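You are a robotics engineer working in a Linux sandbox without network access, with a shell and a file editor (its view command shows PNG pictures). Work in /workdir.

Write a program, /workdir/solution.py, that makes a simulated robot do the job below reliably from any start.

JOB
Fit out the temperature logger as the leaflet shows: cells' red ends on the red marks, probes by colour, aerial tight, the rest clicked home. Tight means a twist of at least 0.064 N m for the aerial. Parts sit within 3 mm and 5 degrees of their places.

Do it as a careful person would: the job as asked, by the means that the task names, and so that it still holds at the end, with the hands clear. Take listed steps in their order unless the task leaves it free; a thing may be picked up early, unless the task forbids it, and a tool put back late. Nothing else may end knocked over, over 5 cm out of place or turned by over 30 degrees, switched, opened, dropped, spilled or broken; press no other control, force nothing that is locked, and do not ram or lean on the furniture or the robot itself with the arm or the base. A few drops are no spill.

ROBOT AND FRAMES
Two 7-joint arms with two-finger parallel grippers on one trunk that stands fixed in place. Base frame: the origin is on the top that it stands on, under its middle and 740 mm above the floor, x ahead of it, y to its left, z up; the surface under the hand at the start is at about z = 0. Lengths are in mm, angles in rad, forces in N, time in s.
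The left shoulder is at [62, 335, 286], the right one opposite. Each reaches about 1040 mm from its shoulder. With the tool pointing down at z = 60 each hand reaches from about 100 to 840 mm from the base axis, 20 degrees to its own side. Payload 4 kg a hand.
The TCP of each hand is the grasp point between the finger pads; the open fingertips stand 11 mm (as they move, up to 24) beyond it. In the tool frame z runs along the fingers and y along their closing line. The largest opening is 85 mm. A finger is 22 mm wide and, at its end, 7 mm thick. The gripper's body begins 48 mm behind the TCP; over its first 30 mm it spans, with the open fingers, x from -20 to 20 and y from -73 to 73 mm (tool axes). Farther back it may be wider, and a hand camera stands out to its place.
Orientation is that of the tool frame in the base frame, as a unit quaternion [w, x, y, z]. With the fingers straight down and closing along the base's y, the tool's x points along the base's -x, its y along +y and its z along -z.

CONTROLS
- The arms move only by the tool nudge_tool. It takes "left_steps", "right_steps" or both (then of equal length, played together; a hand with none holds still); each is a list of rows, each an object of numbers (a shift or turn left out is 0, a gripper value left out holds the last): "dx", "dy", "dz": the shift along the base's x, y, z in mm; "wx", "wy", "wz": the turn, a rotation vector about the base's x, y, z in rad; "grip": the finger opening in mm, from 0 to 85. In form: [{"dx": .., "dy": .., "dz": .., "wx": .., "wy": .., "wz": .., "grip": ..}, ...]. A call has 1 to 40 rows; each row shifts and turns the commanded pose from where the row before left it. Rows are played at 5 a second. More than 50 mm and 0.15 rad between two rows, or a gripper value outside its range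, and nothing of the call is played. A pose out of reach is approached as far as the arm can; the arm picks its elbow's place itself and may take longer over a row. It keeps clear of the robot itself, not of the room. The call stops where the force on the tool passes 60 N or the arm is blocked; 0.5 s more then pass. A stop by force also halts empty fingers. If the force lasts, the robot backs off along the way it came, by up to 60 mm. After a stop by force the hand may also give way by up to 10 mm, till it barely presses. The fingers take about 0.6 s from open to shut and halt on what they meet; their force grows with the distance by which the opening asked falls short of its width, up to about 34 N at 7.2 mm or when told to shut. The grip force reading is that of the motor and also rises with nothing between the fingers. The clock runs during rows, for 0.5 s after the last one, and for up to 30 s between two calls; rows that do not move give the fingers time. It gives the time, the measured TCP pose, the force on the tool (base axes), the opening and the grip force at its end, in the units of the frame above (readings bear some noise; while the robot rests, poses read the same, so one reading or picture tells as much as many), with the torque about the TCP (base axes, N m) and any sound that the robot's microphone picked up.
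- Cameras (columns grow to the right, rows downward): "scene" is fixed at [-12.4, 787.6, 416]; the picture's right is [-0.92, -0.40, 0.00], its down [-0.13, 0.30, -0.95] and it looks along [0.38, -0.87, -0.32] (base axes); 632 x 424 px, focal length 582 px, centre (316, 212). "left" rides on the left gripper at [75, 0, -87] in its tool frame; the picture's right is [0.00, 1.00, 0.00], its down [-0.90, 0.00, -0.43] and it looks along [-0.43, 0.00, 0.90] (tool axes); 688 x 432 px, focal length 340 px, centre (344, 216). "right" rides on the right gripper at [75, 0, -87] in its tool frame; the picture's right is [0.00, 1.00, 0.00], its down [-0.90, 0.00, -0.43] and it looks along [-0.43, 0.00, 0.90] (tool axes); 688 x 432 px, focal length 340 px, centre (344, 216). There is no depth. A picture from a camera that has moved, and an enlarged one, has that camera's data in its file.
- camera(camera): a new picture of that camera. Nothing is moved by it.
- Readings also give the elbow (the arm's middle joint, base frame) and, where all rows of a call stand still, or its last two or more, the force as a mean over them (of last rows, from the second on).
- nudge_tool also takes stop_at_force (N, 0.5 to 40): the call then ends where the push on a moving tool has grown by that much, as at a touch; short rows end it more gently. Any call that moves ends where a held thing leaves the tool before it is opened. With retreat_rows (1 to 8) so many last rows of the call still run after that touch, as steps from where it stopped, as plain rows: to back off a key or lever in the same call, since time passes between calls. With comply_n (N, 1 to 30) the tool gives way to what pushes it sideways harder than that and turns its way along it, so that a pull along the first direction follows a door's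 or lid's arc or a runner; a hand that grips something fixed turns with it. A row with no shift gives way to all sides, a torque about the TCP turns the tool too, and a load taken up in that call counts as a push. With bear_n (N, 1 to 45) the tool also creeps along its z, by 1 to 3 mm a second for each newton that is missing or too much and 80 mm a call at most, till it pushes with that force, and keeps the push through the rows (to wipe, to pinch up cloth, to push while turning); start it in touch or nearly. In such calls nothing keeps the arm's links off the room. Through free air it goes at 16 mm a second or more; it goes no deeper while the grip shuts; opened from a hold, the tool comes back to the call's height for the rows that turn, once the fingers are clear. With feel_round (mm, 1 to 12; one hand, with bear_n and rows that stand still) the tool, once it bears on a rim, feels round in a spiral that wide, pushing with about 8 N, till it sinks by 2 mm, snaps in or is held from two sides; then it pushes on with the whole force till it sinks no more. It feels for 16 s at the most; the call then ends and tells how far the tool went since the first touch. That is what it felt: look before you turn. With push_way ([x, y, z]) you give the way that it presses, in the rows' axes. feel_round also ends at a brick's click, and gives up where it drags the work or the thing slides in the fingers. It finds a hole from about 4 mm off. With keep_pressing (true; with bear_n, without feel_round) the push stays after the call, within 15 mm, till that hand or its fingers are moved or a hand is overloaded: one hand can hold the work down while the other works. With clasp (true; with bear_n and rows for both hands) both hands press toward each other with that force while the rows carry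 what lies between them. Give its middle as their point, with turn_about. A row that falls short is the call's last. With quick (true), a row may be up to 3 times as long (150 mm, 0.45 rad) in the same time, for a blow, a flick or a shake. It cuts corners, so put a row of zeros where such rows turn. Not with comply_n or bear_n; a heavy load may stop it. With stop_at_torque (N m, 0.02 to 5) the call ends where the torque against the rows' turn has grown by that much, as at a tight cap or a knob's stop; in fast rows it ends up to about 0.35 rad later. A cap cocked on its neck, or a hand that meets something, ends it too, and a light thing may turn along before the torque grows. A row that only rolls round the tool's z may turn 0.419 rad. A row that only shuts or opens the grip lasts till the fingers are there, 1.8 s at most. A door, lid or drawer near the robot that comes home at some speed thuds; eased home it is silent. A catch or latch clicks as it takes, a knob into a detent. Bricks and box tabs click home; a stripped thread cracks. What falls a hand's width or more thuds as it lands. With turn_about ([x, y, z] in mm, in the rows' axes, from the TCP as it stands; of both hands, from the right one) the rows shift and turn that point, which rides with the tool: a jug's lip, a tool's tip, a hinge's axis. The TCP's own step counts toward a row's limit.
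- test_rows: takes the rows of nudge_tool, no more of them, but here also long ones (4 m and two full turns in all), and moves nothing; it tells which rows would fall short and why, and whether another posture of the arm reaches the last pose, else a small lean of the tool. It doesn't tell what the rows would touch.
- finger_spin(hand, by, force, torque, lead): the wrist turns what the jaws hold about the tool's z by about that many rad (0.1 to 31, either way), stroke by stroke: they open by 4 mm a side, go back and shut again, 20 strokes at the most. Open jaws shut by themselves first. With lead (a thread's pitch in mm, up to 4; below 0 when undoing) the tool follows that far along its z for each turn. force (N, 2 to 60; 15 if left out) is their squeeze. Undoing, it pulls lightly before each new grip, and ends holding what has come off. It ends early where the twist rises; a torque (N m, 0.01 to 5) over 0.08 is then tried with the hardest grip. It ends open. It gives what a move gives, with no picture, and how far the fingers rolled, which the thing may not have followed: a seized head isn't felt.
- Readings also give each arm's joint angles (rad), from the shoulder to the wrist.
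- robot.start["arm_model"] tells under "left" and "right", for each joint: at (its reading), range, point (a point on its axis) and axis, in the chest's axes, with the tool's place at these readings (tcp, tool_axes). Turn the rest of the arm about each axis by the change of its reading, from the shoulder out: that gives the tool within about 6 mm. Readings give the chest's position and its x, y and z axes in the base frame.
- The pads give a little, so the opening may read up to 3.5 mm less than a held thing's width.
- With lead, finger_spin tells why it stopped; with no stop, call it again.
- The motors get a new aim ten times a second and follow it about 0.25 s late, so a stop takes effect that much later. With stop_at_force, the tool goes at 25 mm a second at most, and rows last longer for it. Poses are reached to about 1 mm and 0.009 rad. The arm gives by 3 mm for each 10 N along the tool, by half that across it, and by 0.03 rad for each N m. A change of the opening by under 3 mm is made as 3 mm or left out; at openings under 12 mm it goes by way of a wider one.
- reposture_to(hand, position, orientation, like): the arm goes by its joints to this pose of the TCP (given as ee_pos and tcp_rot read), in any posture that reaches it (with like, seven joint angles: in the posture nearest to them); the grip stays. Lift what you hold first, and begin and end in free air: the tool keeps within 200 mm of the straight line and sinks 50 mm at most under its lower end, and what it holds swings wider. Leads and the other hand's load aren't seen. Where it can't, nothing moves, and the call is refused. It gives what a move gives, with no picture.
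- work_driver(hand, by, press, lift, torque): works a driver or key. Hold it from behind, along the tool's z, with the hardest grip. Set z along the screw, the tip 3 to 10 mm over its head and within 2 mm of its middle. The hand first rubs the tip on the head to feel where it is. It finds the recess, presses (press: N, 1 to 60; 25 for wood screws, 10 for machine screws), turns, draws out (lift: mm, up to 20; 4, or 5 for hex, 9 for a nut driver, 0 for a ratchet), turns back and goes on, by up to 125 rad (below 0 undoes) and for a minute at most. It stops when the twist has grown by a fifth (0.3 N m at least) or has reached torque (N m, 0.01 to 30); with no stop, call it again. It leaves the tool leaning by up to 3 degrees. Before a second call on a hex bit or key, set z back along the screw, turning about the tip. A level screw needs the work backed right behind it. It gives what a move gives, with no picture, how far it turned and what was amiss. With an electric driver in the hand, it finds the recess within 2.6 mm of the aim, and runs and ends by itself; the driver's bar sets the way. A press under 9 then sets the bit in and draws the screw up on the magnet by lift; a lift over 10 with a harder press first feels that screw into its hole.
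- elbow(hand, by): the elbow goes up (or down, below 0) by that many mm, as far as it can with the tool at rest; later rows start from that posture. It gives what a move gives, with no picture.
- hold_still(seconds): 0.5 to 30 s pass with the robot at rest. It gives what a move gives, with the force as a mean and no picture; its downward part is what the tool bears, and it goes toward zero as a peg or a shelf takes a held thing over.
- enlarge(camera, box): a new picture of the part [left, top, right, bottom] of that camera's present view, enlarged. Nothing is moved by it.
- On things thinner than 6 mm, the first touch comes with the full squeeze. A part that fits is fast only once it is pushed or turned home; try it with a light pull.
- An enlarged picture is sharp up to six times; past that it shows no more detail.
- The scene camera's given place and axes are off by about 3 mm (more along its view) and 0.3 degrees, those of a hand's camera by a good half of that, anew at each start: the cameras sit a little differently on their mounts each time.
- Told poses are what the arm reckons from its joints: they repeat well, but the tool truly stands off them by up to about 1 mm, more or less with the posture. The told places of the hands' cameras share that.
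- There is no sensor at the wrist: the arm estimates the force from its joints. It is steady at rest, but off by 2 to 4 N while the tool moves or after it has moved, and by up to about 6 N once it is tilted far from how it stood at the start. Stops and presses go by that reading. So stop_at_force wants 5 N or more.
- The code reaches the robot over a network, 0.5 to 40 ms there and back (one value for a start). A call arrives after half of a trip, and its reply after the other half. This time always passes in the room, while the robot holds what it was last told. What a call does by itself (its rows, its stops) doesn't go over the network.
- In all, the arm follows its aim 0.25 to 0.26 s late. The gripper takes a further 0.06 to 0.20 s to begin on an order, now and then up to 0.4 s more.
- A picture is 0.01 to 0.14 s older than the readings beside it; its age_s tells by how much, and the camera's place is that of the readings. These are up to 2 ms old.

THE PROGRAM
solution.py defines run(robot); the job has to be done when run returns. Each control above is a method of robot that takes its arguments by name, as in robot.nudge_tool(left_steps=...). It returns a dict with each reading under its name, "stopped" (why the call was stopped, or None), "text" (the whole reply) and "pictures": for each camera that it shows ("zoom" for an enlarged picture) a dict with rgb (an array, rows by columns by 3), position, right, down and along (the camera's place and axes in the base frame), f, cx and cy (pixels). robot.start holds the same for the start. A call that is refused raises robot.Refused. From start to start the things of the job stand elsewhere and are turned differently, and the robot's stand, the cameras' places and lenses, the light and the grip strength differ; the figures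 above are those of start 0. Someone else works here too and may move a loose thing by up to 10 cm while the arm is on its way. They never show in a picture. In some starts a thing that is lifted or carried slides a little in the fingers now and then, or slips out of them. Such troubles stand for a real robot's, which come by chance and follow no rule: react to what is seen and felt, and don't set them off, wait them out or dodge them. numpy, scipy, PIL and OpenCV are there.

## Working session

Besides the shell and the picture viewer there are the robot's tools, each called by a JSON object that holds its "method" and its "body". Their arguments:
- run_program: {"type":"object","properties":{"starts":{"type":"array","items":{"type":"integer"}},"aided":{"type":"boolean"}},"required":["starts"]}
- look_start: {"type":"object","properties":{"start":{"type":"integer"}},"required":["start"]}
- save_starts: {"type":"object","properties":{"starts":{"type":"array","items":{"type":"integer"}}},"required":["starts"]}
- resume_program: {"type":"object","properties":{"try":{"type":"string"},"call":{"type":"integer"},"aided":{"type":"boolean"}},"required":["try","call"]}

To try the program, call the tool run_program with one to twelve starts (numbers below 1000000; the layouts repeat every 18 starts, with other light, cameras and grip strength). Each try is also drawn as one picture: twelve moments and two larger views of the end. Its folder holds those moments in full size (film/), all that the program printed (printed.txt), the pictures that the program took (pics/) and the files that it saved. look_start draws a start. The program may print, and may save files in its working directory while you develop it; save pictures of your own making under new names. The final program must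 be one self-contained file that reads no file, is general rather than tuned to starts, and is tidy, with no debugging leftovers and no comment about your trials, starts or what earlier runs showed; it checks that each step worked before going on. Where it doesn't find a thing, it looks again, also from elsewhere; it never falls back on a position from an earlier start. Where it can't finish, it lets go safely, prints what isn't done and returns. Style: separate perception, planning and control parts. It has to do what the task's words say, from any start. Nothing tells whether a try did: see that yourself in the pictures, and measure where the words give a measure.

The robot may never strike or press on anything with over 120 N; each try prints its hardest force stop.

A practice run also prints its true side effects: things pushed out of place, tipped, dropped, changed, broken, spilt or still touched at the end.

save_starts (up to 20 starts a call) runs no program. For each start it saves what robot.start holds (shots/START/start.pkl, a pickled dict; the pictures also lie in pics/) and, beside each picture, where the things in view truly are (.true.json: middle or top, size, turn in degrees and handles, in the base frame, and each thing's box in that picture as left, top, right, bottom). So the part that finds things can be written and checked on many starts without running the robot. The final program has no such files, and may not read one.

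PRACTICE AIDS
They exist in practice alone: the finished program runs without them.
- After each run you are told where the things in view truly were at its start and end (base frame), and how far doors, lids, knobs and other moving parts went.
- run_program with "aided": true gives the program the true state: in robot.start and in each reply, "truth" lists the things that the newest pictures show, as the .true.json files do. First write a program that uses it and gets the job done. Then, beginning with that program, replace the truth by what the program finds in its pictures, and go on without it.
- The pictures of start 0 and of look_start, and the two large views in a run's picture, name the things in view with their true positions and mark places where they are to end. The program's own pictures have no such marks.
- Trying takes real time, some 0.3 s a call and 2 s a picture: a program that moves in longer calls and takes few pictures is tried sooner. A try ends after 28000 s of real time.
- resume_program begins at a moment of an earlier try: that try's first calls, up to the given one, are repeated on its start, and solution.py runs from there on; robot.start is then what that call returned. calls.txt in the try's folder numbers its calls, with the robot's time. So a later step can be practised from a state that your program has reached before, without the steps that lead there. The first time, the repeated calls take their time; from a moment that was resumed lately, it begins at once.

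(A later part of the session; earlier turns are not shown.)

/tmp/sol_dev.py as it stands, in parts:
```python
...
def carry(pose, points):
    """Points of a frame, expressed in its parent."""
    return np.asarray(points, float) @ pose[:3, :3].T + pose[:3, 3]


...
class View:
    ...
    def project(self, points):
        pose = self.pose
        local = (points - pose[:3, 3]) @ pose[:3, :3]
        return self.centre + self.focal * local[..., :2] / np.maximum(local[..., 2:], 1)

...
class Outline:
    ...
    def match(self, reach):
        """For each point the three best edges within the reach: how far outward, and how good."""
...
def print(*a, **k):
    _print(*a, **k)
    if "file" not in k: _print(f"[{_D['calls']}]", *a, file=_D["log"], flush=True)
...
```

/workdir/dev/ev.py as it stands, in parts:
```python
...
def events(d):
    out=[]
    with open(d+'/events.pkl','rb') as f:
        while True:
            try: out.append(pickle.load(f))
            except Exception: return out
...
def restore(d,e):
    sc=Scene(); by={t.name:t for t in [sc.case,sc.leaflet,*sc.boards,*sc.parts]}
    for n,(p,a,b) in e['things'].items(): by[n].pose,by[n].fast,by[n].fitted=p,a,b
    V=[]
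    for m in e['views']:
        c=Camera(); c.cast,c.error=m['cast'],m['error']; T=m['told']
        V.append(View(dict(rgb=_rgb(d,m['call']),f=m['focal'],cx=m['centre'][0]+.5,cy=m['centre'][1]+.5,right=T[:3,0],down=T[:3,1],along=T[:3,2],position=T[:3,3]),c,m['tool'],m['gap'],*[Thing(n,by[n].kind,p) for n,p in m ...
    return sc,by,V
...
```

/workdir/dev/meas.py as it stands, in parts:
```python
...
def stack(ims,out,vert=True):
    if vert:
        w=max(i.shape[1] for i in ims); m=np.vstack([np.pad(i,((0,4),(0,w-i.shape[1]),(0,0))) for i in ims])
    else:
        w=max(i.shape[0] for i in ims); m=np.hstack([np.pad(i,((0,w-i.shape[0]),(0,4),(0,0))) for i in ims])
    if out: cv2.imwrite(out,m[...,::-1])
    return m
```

```bash
cd /workdir && dev/sum.sh 031 | cut -c1-900; awk -F'[][ ]' '$2>=60 && $2<=420' runs/031_start123/log.txt | grep -v "parked\|reposture" | cut -c1-230
```

```text
119 216:miss track probe board 0.21; 216:miss find probe board 0.21; 265:miss find probe board 0.26; 274:miss find probe board 0.01; 296:miss find probe board 0.18; 316:miss find probe board 0.13; 415:memory stick(45,45) cost3.15; 441:memory stick(45,45) touch10.5; 443:felt[-1.4, -2.2, 0.1] clicks1; 454:misfit memory stick 0.52 0.64 0.06 True ; -13.79@0.07; T4.71@0.07; T0.04@0.10; 685:red probe(11,11) touch13.7; 687:felt[0.5, -1.5, 1.2] clicks1
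120 288:miss track memory stick 0.03; 288:Setback: the memory stick is no longer where it was.; 297:miss find memory stick 0.03; 339:memory stick(58,34) cost3.68; 362:memory stick(58,34) touch12.5; 364:felt[6.7, 2.8, 5.6] clicks0; 366:memory stick(58,34) noclick5.1; 368:felt[7.5, 0.6, 5.5] clicks0; 392:pressed memory stick [ 0.5 -0.2 -2.7] ; 403:misfit memory stick 0.28 4.96 0.01 True ; 414:pressed memory stick [ 1.2 -1.8 -5.9] ; -15.53@0.07; T2.51@0.07; T0.04@0.10; 511:purple probe(0,0) touch9.2; 513:felt[1.7, 0.4, 1.0] clicks1; 561:green probe(0,0) touch9.8; 563:felt[0.0, 0.4, 0.3] clicks1
121 304:memory stick(58,34) cost3.01; 332:memory stick(58,34) noclick4.7; 334:felt[1.8, -0.2, 0.5] clicks1; 345:misfit memory stick 0.48 0.45 0.05 True ; -15.36@0.07; T3.16@0.07; T0.04@0.10; 427:purple probe(0,0) touch12.1; 429:felt[-0.4, 0.6, 0.6] clicks1
122 298:memory stick(34,56) cost4.25; 323:memory stick(47,45) cost3.14; 347:memory stick(47,45) touch9.3; 349:felt[1.7, -1.8, -2.1] clicks1; -15.71@0.07; T2.37@0.07; T0.04@0.10; 497:green probe(0,0) touch9.1; 499:felt[0.7, -2.1, 4.0] clicks0; 543:yellow probe(0,0) touch10.4; 545:felt[0.3, 0.3, 0.8] clicks1; 588:red probe(11,11) touch12.6; 590:felt[0.1, -0.2, 0.5] clicks1
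123 121:first cell(11,11) touch31.1; 123:felt[1.9, -3.4, 32.3] clicks0; 125:first cell(11,11) noclick31.8; 127:felt[1.3, -5.7, 33.2] clicks0; 136:first cell(11,11) touch32.7; 138:felt[2.1, -1.1, 32.1] clicks0; 140:first cell(11,11) noclick31.9; 142:felt[1.8, 0.2, 33.3] clicks0; 151:first cell(11,11) touch32.6; 153:felt[-0.7, 0.8, 31.8] clicks0; 155:first cell(11,11) noclick31.8; 157:felt[-1.0, -0.1, 31.4] clicks0; 165:first cell(11,11) touch31.9; 167:felt[3.8, 4.9, 34.0] clicks0; 169:first cell(11,11) noclick32.2; 171:felt[7.7, 3.1, 32.7] clicks0; 173:Setback: the first cell could not be brought into its seat.; 175:Setback: the first cell slipped out of the fingers.; 184:miss track second cell 0.01; 214:first cell(0,0) touch36.1; 216:felt[-3.1, 4.7, 35.9] clicks0; 218:first cell(0,0) noclick34.9; 220:felt[-4.9, 3.5, 33.1] clicks0; 228:first cell(0,0) touch32.8; 230:felt[0.8, 0.3, 33.6] c
124 111:Setback: the first cell slipped out of the fingers.; 142:Setback: the first cell slipped out of the fingers.; 361:Setback: the memory stick slipped out of the fingers.; 379:memory stick(34,56) cost6.55; 398:reply nudge_tool thud stopped in row 7 (left hand): the held thing left the tool; the comm; 398:Setback: the memory stick slipped out of the fingers.; -15.36@0.07; T3.16@0.07; T0.04@0.10; 561:purple probe(0,0) touch12.2; 563:felt[0.3, 0.1, 0.6] clicks1; 655:yellow probe(11,11) touch9.0; 657:felt[0.7, 0.2, 4.1] clicks0; 708:red probe(11,11) touch12.8; 710:felt[0.5, 0.7, 1.0] clicks1
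[62 99s] calibrate case [248.3  22.9  27.1] tilt0 0.68 [-0.1  0.6  0.7] <6v> ERR[-1.8 -1.9] #4
[62 99s] find first cell [277.5 340.7  15.6] tilt90 0.52 True <6v> ERR[-1.5  0.7 -7.4] #5
[62 99s] find second cell [247.4 247.   16.4] tilt80 0.36 True <6v> ERR[-1.6  6.  -6.6] #6
[62 99s] find cover [333.8 244.7  27.4] tilt0 0.70 True <6v> ERR[-1.2  0.7 -0.6] #7
[62 99s] find memory stick [ 282.2 -295.5   16.4] tilt90 0.53 True <6v> ERR[-0.8 -0.5  0.4] #8
[62 99s] find purple probe [ 371.  -220.3   54.8] tilt0 0.37 True <6v> ERR[-1.   0.7 -0.2] #9
[62 99s] find green probe [ 356.1 -146.4   55.9] tilt0 0.59 True <6v> ERR[-0.9  0.6  0.9] #10
[62 99s] find yellow probe [ 378.4 -257.8   55.4] tilt0 0.47 True <6v> ERR[-1.6  0.2  0.4] #11
[62 99s] find red probe [ 363.3 -183.5   55.4] tilt0 0.52 True <6v> ERR[-0.7  0.5  0.4] #12
[62 99s] find probe board [ 310.1 -214.7   12.8] tilt0 0.44 True <6v> ERR[-0.9 -0.7] #13
[62 99s] find battery board [312.2 305.    4.3] tilt0 0.55 True <6v> ERR[-0.8 -0. ] #14
[71 124s] track memory stick [ 281.7 -296.1   15. ] tilt90 0.52 True <3v> ERR[-1.3 -1.1 -1. ] #15
[71 124s] track purple probe [ 371.1 -220.9   55. ] tilt0 0.63 True <3v> ERR[-0.9  0.1  0. ] #16
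[71 124s] track yellow probe [ 378.7 -258.1   55.2] tilt0 0.64 True <3v> ERR[-1.3 -0.1  0.2] #17
[71 124s] track red probe [ 363.4 -183.7   54.9] tilt0 0.67 True <3v> ERR[-0.6  0.3 -0.1] #18
[71 124s] track probe board [ 310.1 -213.6   12.5] tilt0 0.41 True <3v> ERR[-0.9  0.4] #19
[71 124s] find display [ 298.  -204.    21.4] tilt29 0.63 True <3v> ERR[-1.  -0.  -0.6] #20
[71 124s] find aerial [ 324.4 -262.1   52.9] tilt0 0.80 True <3v> ERR[-0.6 -0.1 -0.1] #21
[84 150s] track first cell [278.4 339.9  22.2] tilt90 0.67 True <3v> ERR[-0.6 -0.1 -0.8] #22
[84 150s] track second cell [250.6 246.1  21.2] tilt90 0.33 True <3v> ERR[ 1.6  5.1 -1.8] #23
[84 150s] track cover [335.5 243.5  26.9] tilt0 0.68 True <3v> ERR[ 0.5 -0.5 -1.1] #24
[84 150s] track battery board [312.5 304.3   4.2] tilt0 0.51 True <3v> ERR[-0.5 -0.7] #25
[93 161s] find second cell [248.7 240.9  21.6] tilt90 0.60 True <3v> ERR[-0.3 -0.1 -1.4] #26
[102 169s] find first cell [278.1 339.8  21.3] tilt90 0.68 True <3v> ERR[-0.9 -0.2 -1.7] #27
[102 169s] misfit first cell 261.97 -26.76 2.62 False 
[102 169s] move first cell left w26 cost 1.13 (0.05,0.31) lean 11,11 gaps 38,38 to [248.6  79.5  48.1] 
[106 179s] track first cell [278.8 339.7  21.3] tilt90 0.79 True <1v> ERR[-0.2 -0.3 -1.7] #28
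[110 186s] pick at first cell [0.4 0.1 0.5]r[-0.1 -0.  -0.3] [1.1, 0.6, 0.1] 
[111 187s] gripped 25.60 26 
[118 199s] in hand first cell firm [-0.7  0.2 -0.5] ry0.0 0.46 ERR[ 0.3 -1.7  0.1] slid [-2.6  0.4  1.5] ry0.0 0.47 ERR[-1.  -1.1 -2.3]  #29
[118 199s] track case [248.8  21.3  27.1] tilt0 0.43 True <2v> ERR[-1.3 -3.4] #30
[118 199s] aim [2.4 0.6 1.1]r[-0.1 -0.   0.4] 
[121 203s] touch [ 0.6 -0.1 31.1] [1.6, 1.1, -2.8] 
[122 220s] reply nudge_tool None None {'the left tool went since the first touch': [1.3, -3.2, 0.7]} 
[122 220s] bore [250.   75.8  96.5]r[171.1 -45.5  16.5] [3.9, 4.7, 3.9] 
[123 221s] felt [ 1.9 -3.4 32.3] [3.7, 3.2, 4.0] 0 
[124 223s] bore [249.7  75.3  96.3]r[170.4 -46.9  17. ] [3.2, 4.0, 11.3] 
[125 224s] pushed [ 1.7 -3.8 31.8] [3.7, 3.5, 6.2] 0 
[126 241s] reply nudge_tool None None {'the left tool went since the first touch': [-0.2, -1.3, 1.2]} 
[126 241s] bore [249.7  74.   97.8]r[168.3 -46.3  16.5] [3.0, 4.9, 2.5] 
[127 242s] felt [ 1.3 -5.7 33.2] [2.3, 4.3, 2.4] 0 
[133 246s] in hand first cell firm [-0.3 -0.  -0.2] ry0.0 0.49 ERR[ 0.4 -0.8 -1.2] slid [-2.2 -0.   1.8] ry0.0 0.50 ERR[-0.9 -0.  -3.5]  #31
[133 246s] track case [249.2  21.7  27.1] tilt0 0.42 True <2v> ERR[-0.8 -3.1] #32
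[133 246s] aim [2.7 0.3 1.2]r[-0.  -0.1  0.1] 
[136 250s] touch [-0.2 -2.3 32.7] [-0.1, 3.0, 5.0] 
[137 267s] reply nudge_tool None None {'the left tool went since the first touch': [1.8, 1.6, -0.6]} 
[137 267s] bore [250.2  78.5  96.4]r[170.8 -45.3  16.7] [-5.3, 3.9, 8.7] 
[138 268s] felt [ 2.1 -1.1 32.1] [-4.8, 3.6, 5.0] 0 
[139 270s] bore [250.7  77.7  96.1]r[170.6 -46.7  17.1] [-6.5, 3.9, 15.4] 
[140 271s] pushed [ 2.6 -1.4 31.9] [-3.7, 3.3, 5.0] 0 
[141 288s] reply nudge_tool None None {'the left tool went since the first touch': [-0.9, 1.1, 0.2]} 
[141 288s] bore [249.8  79.   96.9]r[169.9 -46.8  16.7] [-1.3, -1.8, 6.8] 
[142 289s] felt [ 1.8  0.2 33.3] [-1.1, -0.9, 6.3] 0 
[148 293s] in hand first cell firm [-0.   0.1 -0. ] ry0.0 0.49 ERR[-0.3 -1.4 -0.5] slid [-1.9  0.1  2. ] ry0.0 0.50 ERR[-1.5 -0.7 -2.8]  #33
[148 293s] track case [249.   21.6  27. ] tilt0 0.40 True <2v> ERR[-1.  -3.2] #34
[148 293s] aim [2.6 0.4 1.3]r[-0.  -0.1  0.1] 
[151 297s] touch [-0.5 -0.3 32.6] [-0.7, 4.4, 5.5] 
[152 314s] reply nudge_tool None None {'the left tool went since the first touch': [-0.3, 1.0, -0.8]} 
[152 314s] bore [247.5  80.3  96.2]r[172.  -39.4  16.3] [-3.6, 2.0, 7.9] 
[153 315s] felt [-0.7  0.8 31.8] [-2.1, 0.8, 4.3] 0 
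[154 318s] bore [247.6  79.8  95.9]r[172.2 -40.5  16.9] [-3.1, 2.7, 16.8] 
[155 319s] pushed [-0.5  0.7 31.8] [-2.0, 1.2, 4.2] 0 
[156 335s] reply nudge_tool None None {'the left tool went since the first touch': [0.3, 0.1, -0.8]} 
[156 335s] bore [248.   80.2  95.6]r[174.4 -34.5  17.2] [2.3, 6.6, 8.8] 
[157 336s] felt [-1.  -0.1 31.4] [1.0, 4.1, 3.2] 0 
[163 341s] in hand first cell firm [-0.2 -0.2 -0.1] ry0.0 0.53 ERR[-0.4 -1.3 -0.4] slid [-2.  -0.2  1.9] ry0.0 0.52 ERR[-1.6 -0.6 -2.8]  #35
[163 341s] track case [249.1  21.8  27.1] tilt0 0.39 True <2v> ERR[-0.9 -2.9] #36
[163 341s] aim [2.8 0.3 1.4]r[-0.  -0.1  0.1] 
[165 344s] touch [-0.5  1.8 31.9] [-0.5, 1.9, 4.9] 
[166 361s] reply nudge_tool None None {'the left tool went since the first touch': [3.5, 1.3, 0.3]} 
[166 361s] bore [251.5  82.4  96.4]r[167.8 -51.5  16.2] [-6.1, -0.5, 10.5] 
[167 362s] felt [ 3.8  4.9 34. ] [-3.3, 1.1, 6.9] 0 
[168 364s] bore [251.6  82.1  95.9]r[168.1 -50.6  16.2] [-6.5, -0.8, 16.1] 
[169 365s] pushed [ 3.5  3.6 32.2] [-3.3, -0.1, 7.3] 0 
[170 382s] reply nudge_tool None None {'the left tool went since the first touch': [4.1, -1.5, -0.6]} 
[170 382s] bore [256.3  80.9  96.3]r[170.7 -49.1  18.8] [4.1, -1.4, 7.4] 
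[171 383s] felt [ 7.7  3.1 32.7] [3.3, -0.3, 7.5] 0 
[173] Setback: the first cell could not be brought into its seat.
[175 388s] reply nudge_tool None stopped in row 10 (left hand): the held thing left the tool; the commanded pose is now the measured one {} 
[175] Setback: the first cell slipped out of the fingers.
[184 396s] track second cell [247.9 239.3  22.1] tilt90 0.01 False <3v> ERR[-75.1  43.3   9.1] #37
[184 396s] find second cell [337.4 191.4  16.4] tilt90 0.42 True <3v> ERR[14.4 -4.6  3.4] #38
[184 396s] find first cell [357.5 370.4  68. ] tilt101 0.39 True <3v> ERR[ 29.5 -37.6  55. ] #39
[193 405s] find first cell [327.1 408.6  11. ] tilt90 0.59 True <3v> ERR[-0.9  0.6 -2. ] #40
[193 405s] misfit first cell 339.13 -37.14 1.93 False 
[193 405s] move first cell left w26 cost 0.69 (0.00,0.15) lean 0,0 gaps 38,38 to [249.5  78.5  48.1] 
[196 411s] track first cell [327.7 407.5  11. ] tilt90 0.64 True <1v> ERR[-0.3 -0.5 -2. ] #41
[203 421s] pick at first cell [ 0.4 -0.2 -0.3]r[0.  0.1 0.1] [0.0, 0.7, 0.3] 
[204 423s] gripped 25.90 26 
[212 435s] in hand first cell firm [-0.5  0.2 -0.4] ry0.0 0.47 ERR[-1.  -0.6 -1.7] slid [-2.2  0.2  1.4] ry0.0 0.46 ERR[-2.4  0.2 -3.4]  #42
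[212 435s] track case [248.7  21.9  27.1] tilt0 0.39 True <2v> ERR[-1.3 -2.9] #43
[212 435s] aim [ 0.5 -0.   0.2]r[-0.   0.1  0. ] 
[214 438s] touch [-0.9 -3.2 36.1] [0.4, 2.4, 4.0] 
[215 449s] reply nudge_tool None None {'the left tool went since the first touch': [-2.4, 7.9, -0.5]} 
[215 449s] bore [247.1  82.5 100. ]r[173.4 -47.8  -0.9] [-0.9, 3.9, 7.7] 
[216 450s] felt [-3.1  4.7 35.9] [0.2, 3.1, 4.3] 0 
[217 453s] bore [246.6  82.2  99.4]r[173.3 -47.8  -0.4] [-2.4, 4.5, 14.5] 
[218 454s] pushed [-3.8  4.2 34.9] [-1.3, 2.7, 6.1] 0 
[219 471s] reply nudge_tool None None {'the left tool went since the first touch': [-1.3, -0.9, -2.4]} 
[219 471s] bore [245.4  81.3  97.1]r[172.4 -51.2   0.2] [-0.2, 2.9, 8.4] 
[220 472s] felt [-4.9  3.5 33.1] [-0.1, 2.7, 3.6] 0 
[226 476s] in hand first cell firm [-0.   0.1 -0. ] ry0.0 0.46 ERR[-0.9 -0.1 -2.1] slid [-1.7  0.1  1.8] ry0.0 0.46 ERR[-2.4  0.8 -3.9]  #44
[226 476s] track case [248.9  21.7  27. ] tilt0 0.44 True <2v> ERR[-1.1 -3. ] #45
[226 476s] aim [ 0.8 -0.1  0.2]r[-0.   0.1  0. ] 
[228 479s] touch [ 0.9  0.3 32.8] [1.3, 1.7, 4.5] 
[229 496s] reply nudge_tool None None {'the left tool went since the first touch': [-0.4, -0.5, -0.4]} 
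[229 496s] bore [251.1  77.7  96.8]r[172.1 -52.7   0.4] [1.5, -2.2, 8.5] 
[230 497s] felt [ 0.8  0.3 33.6] [1.9, -0.3, 5.2] 0 
[231 499s] bore [251.3  78.1  95.8]r[171.9 -53.5   0.4] [0.8, -0.5, 15.8] 
[232 500s] pushed [ 0.7  0.6 31.8] [1.3, -0.8, 5.7] 0 
[233 517s] reply nudge_tool None None {'the left tool went since the first touch': [-2.5, 1.0, 0.2]} 
[233 517s] bore [248.9  79.6  96.7]r[171.4 -54.5   0.7] [2.4, -0.8, 6.9] 
[234 518s] felt [-1.8  2.3 33.8] [2.8, -0.3, 5.0] 0 
[240 522s] in hand first cell firm [-0.4 -0.  -0.3] ry0.0 0.46 ERR[-1.2 -0.8 -1.5] slid [-2.1 -0.   1.5] ry0.0 0.47 ERR[-2.7  0.1 -3.3]  #46
[240 522s] track case [248.8  21.6  27.1] tilt0 0.44 True <2v> ERR[-1.2 -3.1] #47
[240 522s] aim [1.1 0.1 0.4]r[-0.   0.1  0. ] 
[242 525s] touch [-0.2 -0.1 32.4] [1.1, 1.9, 6.5] 
[243 542s] reply nudge_tool None None {'the left tool went since the first touch': [1.6, -1.1, -0.1]} 
[243 542s] bore [252.3  76.4  96.6]r[-172.8   49.    -0.5] [1.8, 1.7, 5.3] 
[244 543s] felt [ 1.7 -0.9 32.9] [1.4, 1.6, 4.5] 0 
[245 545s] bore [252.1  75.5  94.9]r[-172.7   49.8   -0.4] [-0.6, 0.7, 15.1] 
[246 546s] pushed [ 1.8 -1.  32.2] [1.2, 1.1, 9.4] 0 
[247 563s] reply nudge_tool None None {'the left tool went since the first touch': [-2.3, 0.1, 0.2]} 
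[247 563s] bore [250.5  76.6  96.6]r[-172.4   51.5   -0.7] [1.6, 0.2, 8.1] 
[248 564s] felt [-0.4 -0.2 33.9] [2.5, 0.2, 5.5] 0 
[254 568s] in hand first cell firm [-0.   0.2 -0. ] ry0.0 0.47 ERR[-1.1 -0.1 -1.6] slid [-1.7  0.2  1.7] ry0.0 0.47 ERR[-2.6  0.7 -3.4]  #48
[254 568s] track case [248.5  21.8  27.1] tilt0 0.45 True <2v> ERR[-1.5 -2.9] #49
[254 568s] aim [ 0.9 -0.1  0.4]r[-0.  0.  0.] 
[256 571s] touch [ 0.9  0.3 32.3] [1.1, 1.1, 5.0] 
[257 588s] reply nudge_tool None None {'the left tool went since the first touch': [-0.6, 0.6, 0.0]} 
[257 588s] bore [250.8  78.6  96.7]r[172.1 -51.6   0.4] [-2.0, -1.1, 7.1] 
[258 589s] felt [ 0.4  1.3 33.3] [-1.8, 0.0, 5.5] 0 
[259 591s] bore [251.   79.   96.2]r[172.6 -50.5   0.2] [-5.3, 1.5, 18.4] 
[260 592s] pushed [ 0.6  2.1 33.5] [-1.1, 1.1, 5.5] 0 
[261 609s] reply nudge_tool None None {'the left tool went since the first touch': [-0.3, -0.8, -1.8]} 
[261 609s] bore [251.2  79.   95.8]r[-173.4   47.1    0.2] [3.4, 2.1, 7.9] 
[262 610s] felt [ 0.6  1.4 32.1] [2.9, 2.8, 3.9] 0 
[263] Setback: the first cell could not be brought into its seat.
[279 635s] find first cell [323.4 410.2  11.8] tilt90 0.54 True <3v> ERR[ 0.4  0.2 -1.2] #50
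[279 635s] misfit first cell 339.97 -36.36 1.94 False 
[279 635s] move first cell left w26 cost 0.53 (0.00,0.00) lean 0,0 gaps 38,38 to [249.   78.5  48.2] 
[282 640s] track first cell [323.6 409.8  11.8] tilt90 0.60 True <1v> ERR[ 0.6 -0.2 -1.2] #51
[284 644s] pick at first cell [-0.  -0.5  0.1]r[-0.1  0.1 -0.2] [1.5, 2.3, 1.5] 
[285 646s] gripped 25.90 26 
[292 657s] in hand first cell firm [-0.3  0.2 -0.2] ry0.0 0.48 ERR[-0.1 -0.6 -0.8] slid [-2.   0.3  1.6] ry0.0 0.48 ERR[-1.5  0.3 -2.6]  #52
[292 657s] track case [248.8  21.8  27.1] tilt0 0.45 True <2v> ERR[-1.2 -2.9] #53
[292 657s] aim [ 0.5 -0.4  0.3]r[0. 0. 0.] 
[296 662s] touch [ 1.1 -0.9 33.2] [0.5, 4.0, 5.7] 
[297 679s] reply nudge_tool None None {'the left tool went since the first touch': [-0.3, -1.2, 0.1]} 
[297 679s] bore [250.9  76.3  96.4]r[173.2 -47.8   0.5] [2.2, 3.8, 6.7] 
[298 680s] felt [ 0.6 -1.8 33.4] [2.5, 3.5, 5.1] 0 
[299 682s] bore [250.2  75.6  95.1]r[173.7 -46.4   0.4] [0.3, 2.8, 17.2] 
[300 684s] pushed [ 0.6 -2.  33.4] [1.7, 1.9, 8.1] 0 
[301 700s] reply nudge_tool None None {'the left tool went since the first touch': [0.0, 0.0, -0.4]} 
[301 700s] bore [250.7  76.3  96. ]r[174.7 -42.6   0.4] [3.5, 1.4, 8.5] 
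[302 702s] felt [ 0.8 -1.7 34. ] [4.3, 1.3, 4.8] 0 
[308 706s] in hand first cell firm [-0.  -0.3 -0. ] ry0.0 0.46 ERR[ 0.3 -0.6 -0.6] slid [-1.7 -0.3  1.8] ry0.0 0.47 ERR[-1.2  0.3 -2.4]  #54
[308 706s] track case [249.   21.8  27.1] tilt0 0.45 True <2v> ERR[-1.  -2.9] #55
[308 706s] aim [ 0.7 -0.3  0.3]r[-0.  0.  0.] 
[311 710s] touch [ 1.3  0.7 34.3] [0.4, 1.0, 5.6] 
[312 726s] reply nudge_tool None None {'the left tool went since the first touch': [-1.4, 0.1, -1.9]} 
[312 726s] bore [249.9  78.9  95.8]r[-173.8   46.4   -0.4] [-0.4, 2.1, 6.4] 
[313 728s] felt [-0.1  0.9 33.1] [-0.5, 1.7, 6.8] 0 
[314 730s] bore [250.1  78.2  94.7]r[-173.8   46.4   -0.5] [-2.5, 2.5, 14.8] 
[315 731s] pushed [ 0.5  0.7 32.8] [-0.7, 2.4, 8.7] 0 
[316 748s] reply nudge_tool None None {'the left tool went since the first touch': [0.7, -1.4, 0.2]} 
[316 748s] bore [251.1  77.5  95.8]r[172.6 -50.7   0.5] [2.9, 2.8, 6.8] 
[317 749s] felt [ 0.7 -0.8 32.8] [3.9, 3.0, 3.9] 0 
[323 753s] in hand first cell firm [0.  0.3 0. ] ry0.0 0.48 ERR[-0.4 -0.4 -0.7] slid [-1.7  0.3  1.8] ry0.0 0.47 ERR[-1.9  0.4 -2.5]  #56
[323 753s] track case [248.8  21.7  27. ] tilt0 0.45 True <2v> ERR[-1.2 -3. ] #57
[323 753s] aim [ 0.5 -0.3  0.4]r[-0. -0. -0.] 
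[326 757s] touch [ 0.8 -0.9 33. ] [0.3, 4.3, 4.0] 
[327 774s] reply nudge_tool None None {'the left tool went since the first touch': [0.7, 0.1, 0.0]} 
[327 774s] bore [251.8  77.3  96.1]r[172.5 -48.8   0.2] [0.3, 4.3, 6.5] 
[328 775s] felt [ 1.7 -0.6 33.5] [0.8, 3.8, 4.2] 0 
[329 777s] bore [251.5  76.8  94.9]r[172.7 -48.2   0.2] [-1.7, 3.3, 15.7] 
[330 778s] pushed [ 1.9 -0.7 33. ] [0.2, 2.5, 6.2] 0 
[331 795s] reply nudge_tool None None {'the left tool went since the first touch': [0.5, 0.7, -0.3]} 
[331 795s] bore [252.5  78.1  95.5]r[171.  -51.5   1.3] [-1.3, 3.9, 7.7] 
[332 796s] felt [ 2.5  0.3 32.9] [0.6, 4.0, 5.1] 0 
[338 800s] in hand first cell firm [-0.2  0.3 -0.2] ry0.0 0.46 ERR[-0.7 -0.9 -0.6] slid [-1.9  0.3  1.6] ry0.0 0.46 ERR[-2.2 -0.1 -2.4]  #58
[338 800s] track case [248.9  21.4  27. ] tilt0 0.44 True <2v> ERR[-1.1 -3.4] #59
[338 800s] aim [ 1.1 -0.4  0.5]r[ 0. -0.  0.] 
[343 807s] touch [ 1.3  0.2 35.5] [1.4, 1.5, 5.2] 
[344 823s] reply nudge_tool None None {'the left tool went since the first touch': [1.9, 6.3, -1.6]} 
[344 823s] bore [253.7  84.3  96.7]r[-172.    52.5   -0.4] [-4.6, 4.0, 9.6] 
[345 824s] felt [ 4.   6.3 34.1] [-1.6, 2.3, 4.0] 0 
[346 827s] bore [253.9  83.2  94.2]r[172.2 -52.5   0.9] [-3.8, 2.7, 15.3] 
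[347 828s] pushed [ 3.9  5.5 32.8] [-2.8, 1.9, 9.9] 0 
[348 844s] reply nudge_tool None None {'the left tool went since the first touch': [3.6, -1.3, 1.4]} 
[348 844s] bore [258.   82.   96.9]r[-172.3   47.4   -0.5] [1.1, 2.9, 7.6] 
[349 846s] felt [ 7.2  4.5 34.3] [0.7, 3.7, 5.0] 0 
[350] Setback: the first cell could not be brought into its seat.
[365 869s] find first cell [323.2 410.9  11.2] tilt90 0.55 True <3v> ERR[ 0.2 -0.1 -1.8] #60
[365 869s] misfit first cell 340.97 -36.93 1.94 False 
[365 869s] move first cell left w26 cost 0.69 (0.00,0.15) lean 0,0 gaps 38,38 to [249.4  78.   48.1] 
[369 875s] track first cell [323.  410.3  11.2] tilt90 0.63 True <1v> ERR[-0.  -0.7 -1.8] #61
[375 884s] pick at first cell [-0.  -0.6 -0.2]r[-0.1  0.1  0.2] [0.6, 0.9, 0.1] 
[376 885s] gripped 25.60 26 
[383 897s] in hand first cell firm [-0.6  0.3 -0.4] ry0.0 0.54 ERR[ 0.  -0.7 -1.6] slid [-2.2  0.3  1.4] ry0.0 0.53 ERR[-1.5  0.1 -3.4]  #62
[383 897s] track case [248.9  21.4  27.1] tilt0 0.47 True <2v> ERR[-1.1 -3.3] #63
[383 897s] aim [ 0.6 -0.3  0.1]r[ 0.   0.  -0.1] 
[387 902s] touch [ 1.3 -0.8 34.8] [0.9, 1.9, 3.2] 
[388 919s] reply nudge_tool None None {'the left tool went since the first touch': [0.2, 2.3, -0.7]} 
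[388 919s] bore [252.   79.6  98.5]r[-173.7   46.4   -0. ] [0.6, 0.2, 8.1] 
[389 920s] felt [ 1.1  2.2 33.9] [2.3, 0.9, 3.3] 0 
[390 922s] bore [251.5  78.7  96.8]r[174.3 -45.   -0.2] [-0.2, 1.4, 15.0] 
[391 924s] pushed [ 1.2  1.6 33.9] [0.7, 1.5, 9.4] 0 
[392 940s] reply nudge_tool None None {'the left tool went since the first touch': [1.1, 1.7, -0.7]} 
[392 940s] bore [253.   81.1  97.5]r[-173.8   44.7    0.2] [1.6, 5.7, 10.2] 
[393 941s] felt [ 2.3  2.  33.8] [2.7, 3.7, 4.5] 0 
[399 946s] in hand first cell firm [-0.2  0.1 -0.1] ry0.0 0.55 ERR[-0.1 -0.6 -1.4] slid [-1.9  0.2  1.6] ry0.0 0.53 ERR[-1.6  0.1 -3.2]  #64
[399 946s] track case [248.8  21.4  27.1] tilt0 0.47 True <2v> ERR[-1.2 -3.3] #65
[399 946s] aim [ 0.8 -0.3  0.2]r[ 0.   0.  -0.1] 
[403 951s] touch [ 0.8 -2.1 34.7] [1.3, 1.3, 5.0] 
[404 967s] reply nudge_tool None None {'the left tool went since the first touch': [-0.5, 0.0, 1.2]} 
[404 967s] bore [251.2  75.6 100.4]r[173.5 -48.    0.5] [4.1, 1.3, 6.6] 
[405 969s] felt [-1.2 -1.1 36. ] [2.7, 2.6, 2.9] 0 
[406 971s] bore [248.4  73.8  95. ]r[173.9 -46.6   0.4] [-2.4, -0.3, 14.5] 
[407 972s] pushed [-1.  -1.8 33.7] [-0.2, 1.6, 12.0] 0 
[408 989s] reply nudge_tool None None {'the left tool went since the first touch': [0.2, 0.2, 2.2]} 
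[408 989s] bore [249.7  75.7 100.1]r[-174.2   44.6    0.4] [2.5, 4.3, 8.2] 
[409 990s] felt [-1.3 -1.9 35.9] [2.8, 2.7, 3.5] 0 
[415 994s] in hand first cell firm [-0.2 -0.  -0.1] ry0.0 0.54 ERR[-0.7 -0.7 -1.4] slid [-1.8  0.1  1.7] ry0.0 0.53 ERR[-2.2  0.1 -3.2]  #66
[415 994s] track case [248.8  21.5  27.1] tilt0 0.48 True <2v> ERR[-1.2 -3.2] #67
[415 994s] aim [ 0.9 -0.4  0.3]r[ 0.  -0.  -0.1] 
[419 999s] touch [ 1.1  0.8 35.2] [0.3, 0.6, 0.7] 
[420 1016s] reply nudge_tool None None {'the left tool went since the first touch': [0.4, 0.6, -0.3]} 
[420 1016s] bore [251.6  78.8  99.2]r[-173.3   47.    -0. ] [3.5, 3.6, 8.9] 
```

View /workdir/runs/031_start123/film.png

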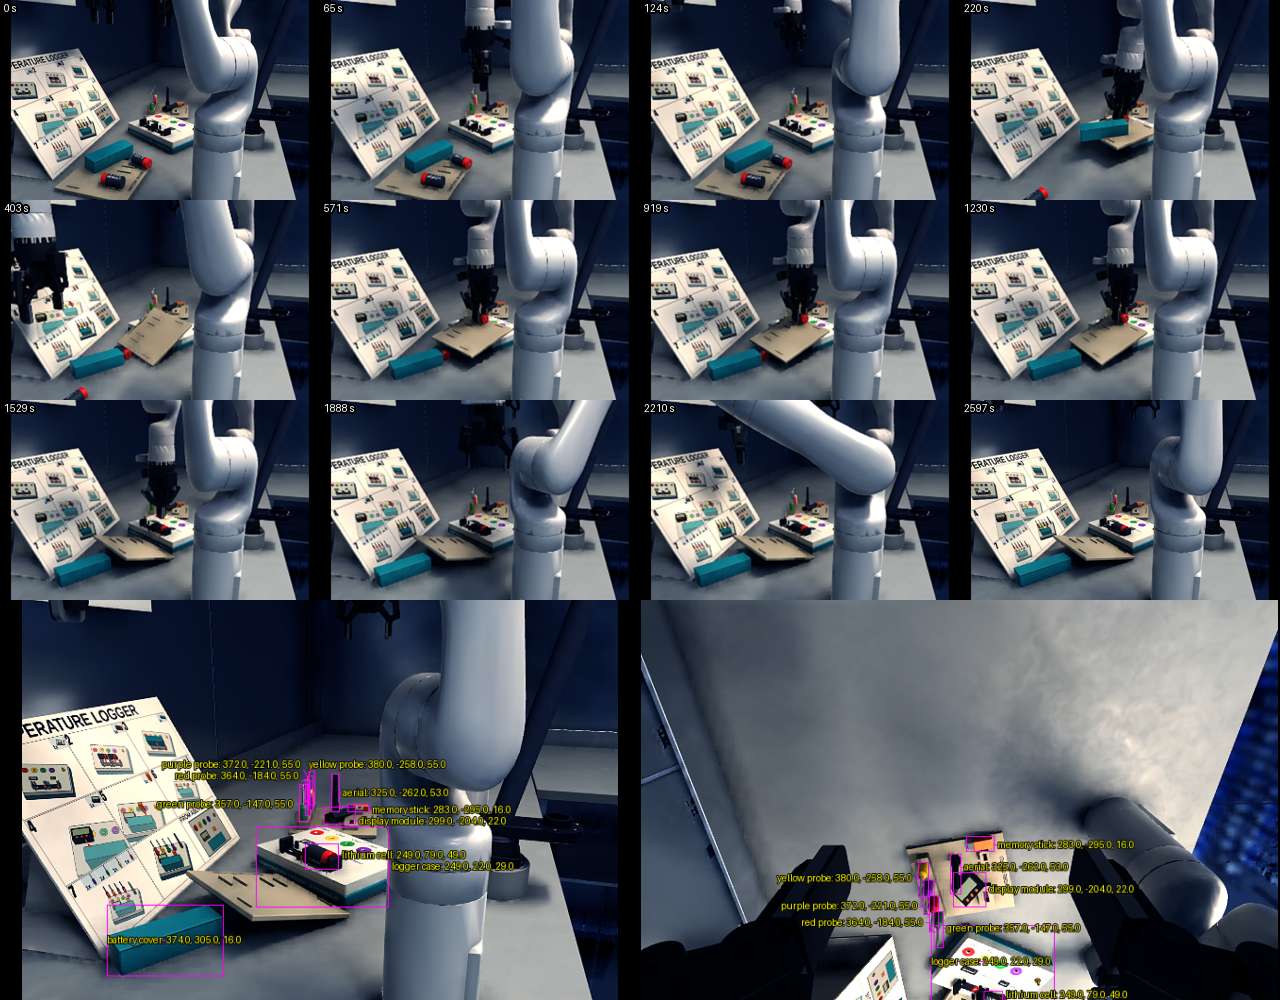

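```bash
cd /workdir && python - <<'E'
import cv2,glob,numpy as np
d='runs/031_start123/'
a=cv2.imread(glob.glob(d+'o027*')[0]); b=cv2.imread(glob.glob(d+'o028*')[0]); c=cv2.imread(glob.glob(d+'o029*')[0])
print(a.shape,b.shape,c.shape)
W=1376
rs=lambda im:cv2.resize(im,(W,int(im.shape[0]*W/im.shape[1])))
cv2.imwrite('view/x.jpg',np.vstack([rs(np.hstack([a[:,:688],b])) if a.shape[0]==b.shape[0] else rs(a),rs(c)]))
E
awk '$1>=105 && $1<=118' runs/031_start123/trace.txt | sed -E 's/J \[[^]]*\]//' | cut -c1-200
```

```text
(432, 2064, 3) (432, 688, 3) (432, 1376, 3)
105 178.8 nudge_tool left 3 [-0.4  0.9 -4.4]   -> [287.5, 339.8, 71.8] F [-0.5, -0.1, 0.7] T [-0.05, -0.02, 0.02] gap 38.4   
106 178.8 enlarge left    {'box': [216, 153, 473, 315]}
107 180.0 nudge_tool left 3 [-5.8 -0.1 -0.2]   -> [282.0, 340.3, 71.8] F [0.6, 0.0, 0.1] T [0.07, 0.15, 0.03] gap 38.4   
108 181.2 nudge_tool left 3 [-0.3 -0.6 -0.2]   -> [281.5, 339.4, 71.5] F [0.5, 0.9, 0.1] T [-0.17, 0.12, 0.03] gap 38.4   
109 184.5 nudge_tool left 14 [  0.2   0.3 -30.9]  {'stop_at_force': 7.0} -> [281.6, 339.2, 40.0] F [0.7, 0.4, 1.2] T [-0.15, 0.01, 0.08] gap 38.4   
110 185.5 nudge_tool left 2 [ 0.1  0.5 -1.4]  {'stop_at_force': 7.0} -> [281.2, 339.8, 38.2] F [1.1, 0.6, 0.1] T [-0.15, 0.09, 0.05] gap 38.4   
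111 186.8 nudge_tool left 3 [0 0 0] [0.0]  -> [281.4, 339.4, 38.3] F [1.4, 0.9, 0.1] T [-0.3, 0.12, 0.04] gap 25.6   
112 188.5 nudge_tool left 6 [ 0.  0. 22.]   -> [281.3, 340.1, 60.9] F [0.2, 1.1, -6.3] T [0.06, 0.25, -0.04] gap 25.6   
113 188.5 test_rows left 34 [ -35.3 -259.1   40.4]  
114 190.2 nudge_tool left 5 [ 0.   0.  54.8]   -> [281.5, 339.5, 115.7] F [0.5, 0.0, -6.0] T [0.22, 0.24, 0.04] gap 25.6   
115 197.5 nudge_tool left 34 [ -35.5 -258.5   -0. ]   -> [246.7, 81.1, 115.8] F [-0.4, 1.0, -5.0] T [-0.46, -0.03, -0.2] gap 25.6   
116 198.6 nudge_tool left 3 [ -0.7  -0.1 -14.5]   -> [244.8, 80.4, 101.7] F [1.0, 1.5, -3.5] T [-0.58, 0.22, -0.04] gap 25.6   
117 198.6 camera left    
118 198.6 enlarge left    {'box': [215, 177, 472, 339]}
```

View /workdir/view/x.jpg

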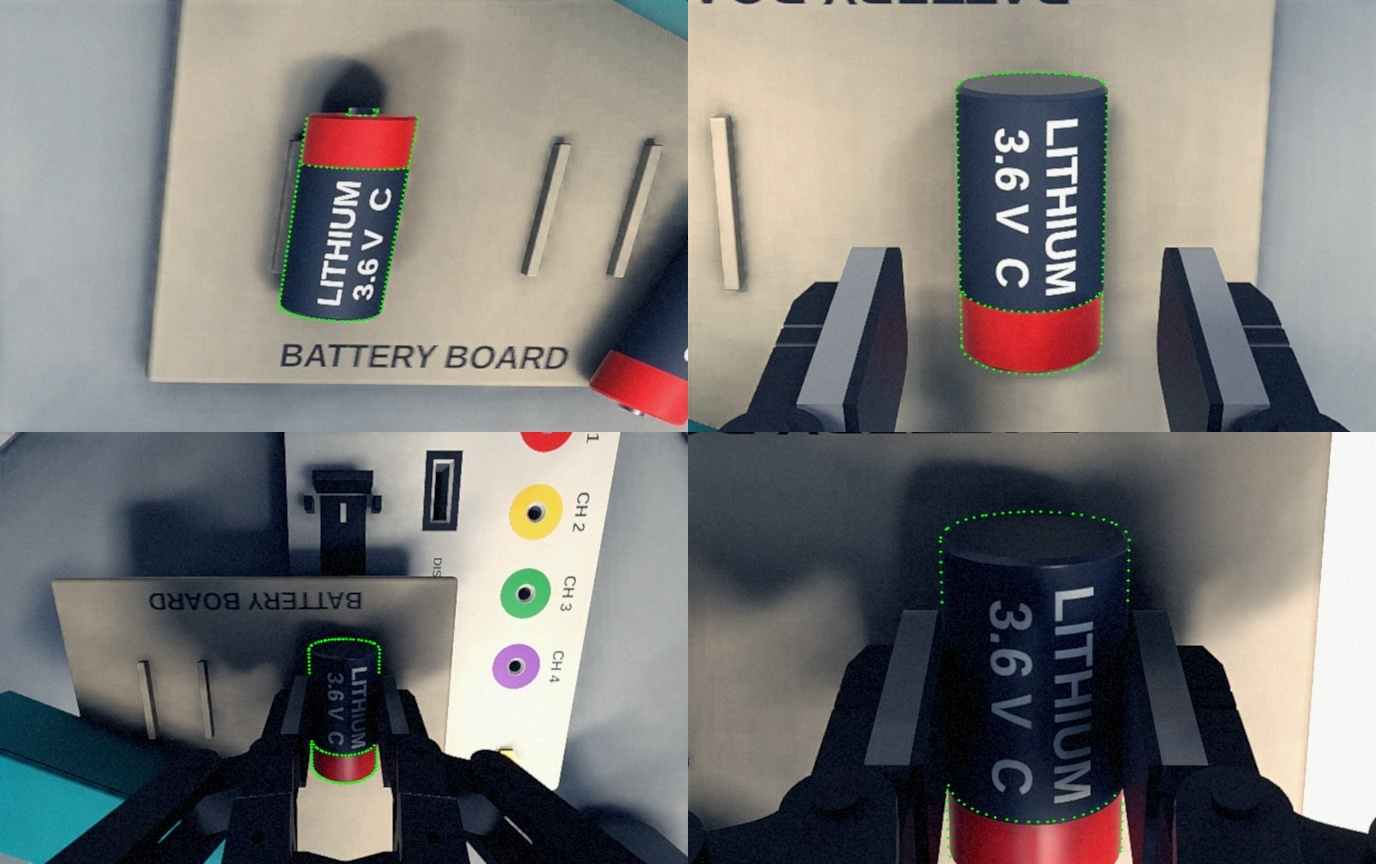

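```bash
cd /workdir && cat > dev/wt.py <<'E'
import glob,re,collections,numpy as np
res=[]
for d in sorted(glob.glob('runs/0[123]*_start*')):
    try: L=open(d+'/log.txt').read().splitlines(); T={int(l.split()[0]):l for l in open(d+'/trace.txt')}
    except Exception: continue
    name=None
    for l in L:
        m=re.match(r'\[(\d+)[^\]]*\] (.*)',l)
        if not m: continue
        n,t=int(m.group(1)),m.group(2)
        if t.startswith('move'): name=t[5:20]
        if t.startswith('gripped') and n+1 in T and ' 22.]' in T[n+1]:
            F=lambda k:np.array(eval(re.search(r' F (\[.*?\])',T[k])[1]))
            try: res.append((round(F(n+1)[2]-F(n)[2],1),F(n+1)[2],F(n)[2],name,d[5:],n))
            except Exception: pass
print(len(res)); 
for r in sorted(res)[:14]: print(r)
print()
for r in sorted(res,key=lambda r:r[1])[:14]: print(r)
E
python dev/wt.py; cat dev/ev.py; python - <<'E'
import sys; sys.argv=['x']
exec(open('/workdir/dev/ev.py').read())
d='/workdir/runs/031_start123'; EV=events(d)
e=[e for e in EV if e['n']==25][0]
sc,by,V=restore(d,e); P=by['battery board'].pose; print(P.round(2))
ims=[]
for v in V[:2]:
    g=np.mgrid[-100:100:0.4,-100:100:0.4]
    pts=carry(P,np.stack([g[1],-g[0],np.full_like(g[0],14)],-1).reshape(-1,3))
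    uv=v.project(pts).reshape(500,500,2).astype(np.float32)
    im=cv2.remap(v.rgb.astype(np.uint8),uv[...,0],uv[...,1],cv2.INTER_CUBIC)
    for k in range(0,500,50): im[k,::4]=(255,0,0); im[::4,k]=(255,0,0)
    ims.append(im)
cv2.imwrite('/workdir/view/x.jpg',np.hstack(ims)[...,::-1])
E
```

```text
674
(np.float64(-13.7), np.float64(-13.0), np.float64(0.7), 'aerial left w10', '029_start114', 430)
(np.float64(-6.6), np.float64(0.3), np.float64(6.9), 'aerial right w1', '026_start108', 533)
(np.float64(-6.4), np.float64(-6.3), np.float64(0.1), 'first cell left', '031_start123', 111)
(np.float64(-6.2), np.float64(-3.0), np.float64(3.2), 'display right w', '029_start115', 241)
(np.float64(-6.1), np.float64(-2.9), np.float64(3.2), 'green probe rig', '019_start78', 457)
(np.float64(-5.7), np.float64(-2.4), np.float64(3.3), 'first cell left', '025_start106', 97)
(np.float64(-5.5), np.float64(-1.4), np.float64(4.1), 'first cell left', '026_start108', 112)
(np.float64(-5.2), np.float64(-4.2), np.float64(1.0), 'display left w5', '024_start96', 433)
(np.float64(-5.2), np.float64(-2.7), np.float64(2.5), 'aerial right w1', '023_start90', 544)
(np.float64(-5.0), np.float64(0.4), np.float64(5.4), 'memory stick ri', '019_start73', 338)
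(np.float64(-4.8), np.float64(-1.1), np.float64(3.7), 'purple probe ri', '021_start86', 463)
(np.float64(-4.6), np.float64(-4.2), np.float64(0.4), 'second cell rig', '023_start92', 241)
(np.float64(-4.5), np.float64(-3.5), np.float64(1.0), 'memory stick le', '016_start59', 388)
(np.float64(-4.5), np.float64(-0.8), np.float64(3.7), 'first cell left', '023_start90', 119)

(np.float64(-13.7), np.float64(-13.0), np.float64(0.7), 'aerial left w10', '029_start114', 430)
(np.float64(-6.4), np.float64(-6.3), np.float64(0.1), 'first cell left', '031_start123', 111)
(np.float64(-3.7), np.float64(-4.4), np.float64(-0.7), 'green probe rig', '029_start114', 606)
(np.float64(-4.6), np.float64(-4.2), np.float64(0.4), 'second cell rig', '023_start92', 241)
(np.float64(-5.2), np.float64(-4.2), np.float64(1.0), 'display left w5', '024_start96', 433)
(np.float64(-4.1), np.float64(-4.0), np.float64(0.1), 'cover left w42 ', '019_start78', 183)
(np.float64(-3.7), np.float64(-4.0), np.float64(-0.3), 'second cell lef', '024_start99', 214)
(np.float64(-1.2), np.float64(-4.0), np.float64(-2.8), 'memory stick le', '029_start117', 470)
(np.float64(-2.8), np.float64(-3.9), np.float64(-1.1), 'cover left w42 ', '024_start100', 201)
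(np.float64(-3.0), np.float64(-3.7), np.float64(-0.7), 'second cell lef', '019_start85', 151)
(np.float64(-3.9), np.float64(-3.7), np.float64(0.2), 'green probe rig', '029_start115', 470)
(np.float64(-1.6), np.float64(-3.6), np.float64(-2.0), 'display left w5', '019_start78', 233)
(np.float64(-3.4), np.float64(-3.6), np.float64(-0.2), 'memory stick ri', '019_start85', 334)
(np.float64(-2.5), np.float64(-3.6), np.float64(-1.1), 'cover right w42', '024_start96', 275)
import sys,glob,pickle,os,re
sys.path.insert(0,'/workdir/dev')
exec(open('/workdir/dev/common.py').read())
def events(d):
    out=[]
    with open(d+'/events.pkl','rb') as f:
        while True:
            try: out.append(pickle.load(f))
            except Exception: return out
def _rgb(d,call):
    return cv2.imread(picfiles(d)[call])[...,::-1].copy()
@functools.cache
def picfiles(d):
    fs=sorted((f for f in glob.glob(f'{d}/pics/*.png') if not os.path.basename(f).startswith('000')),key=lambda f:int(os.path.basename(f).split('_')[0]))
    calls=[int(l.split()[0]) for l in open(d+'/trace.txt') if l.split()[2] in ('camera','enlarge')]
    assert len(fs)>=len(calls),(len(fs),len(calls)); return dict(zip(calls,fs))
def restore(d,e):
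    sc=Scene(); by={t.name:t for t in [sc.case,sc.leaflet,*sc.boards,*sc.parts]}
    for n,(p,a,b) in e['things'].items(): by[n].pose,by[n].fast,by[n].fitted=p,a,b
    V=[]
    for m in e['views']:
        c=Camera(); c.cast,c.error=m['cast'],m['error']; T=m['told']
        V.append(View(dict(rgb=_rgb(d,m['call']),f=m['focal'],cx=m['centre'][0]+.5,cy=m['centre'][1]+.5,right=T[:3,0],down=T[:3,1],along=T[:3,2],position=T[:3,3]),c,m['tool'],m['gap'],*[Thing(n,by[n].kind,p) for n,p in m.get('held',[])]))
    return sc,by,V
NAMES={"first cell": "lithium cell", "second cell": "lithium cell", "cover": "battery cover", "display": "display module", "case": "logger case", "leaflet": "logger leaflet"}
def err(e,thing,pose):
    c=e['truth'].get(NAMES.get(thing.name,thing.name))
    if not c or pose is None: return np.full(3,999.)
    m=carry(pose,thing.kind.centre) if thing.kind.level is None else pose[:3,3]
    t=min(c,key=lambda t:np.linalg.norm(m-t['centre'])); return m-t['centre']
def dirs(pat):
    want=[a for a in sys.argv[1:] if a.isdigit()]
    return [d for d in sorted(glob.glob(f'/workdir/runs/{pat}_start*'),key=lambda d:int(d.split('start')[-1])) if not want or str(int(d.split('start')[-1])%18+18) in want]
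[[ -0.01   1.     0.   312.17]
 [ -1.    -0.01  -0.   304.96]
 [ -0.    -0.     1.    -0.67]
 [  0.     0.     0.     1.  ]]
```

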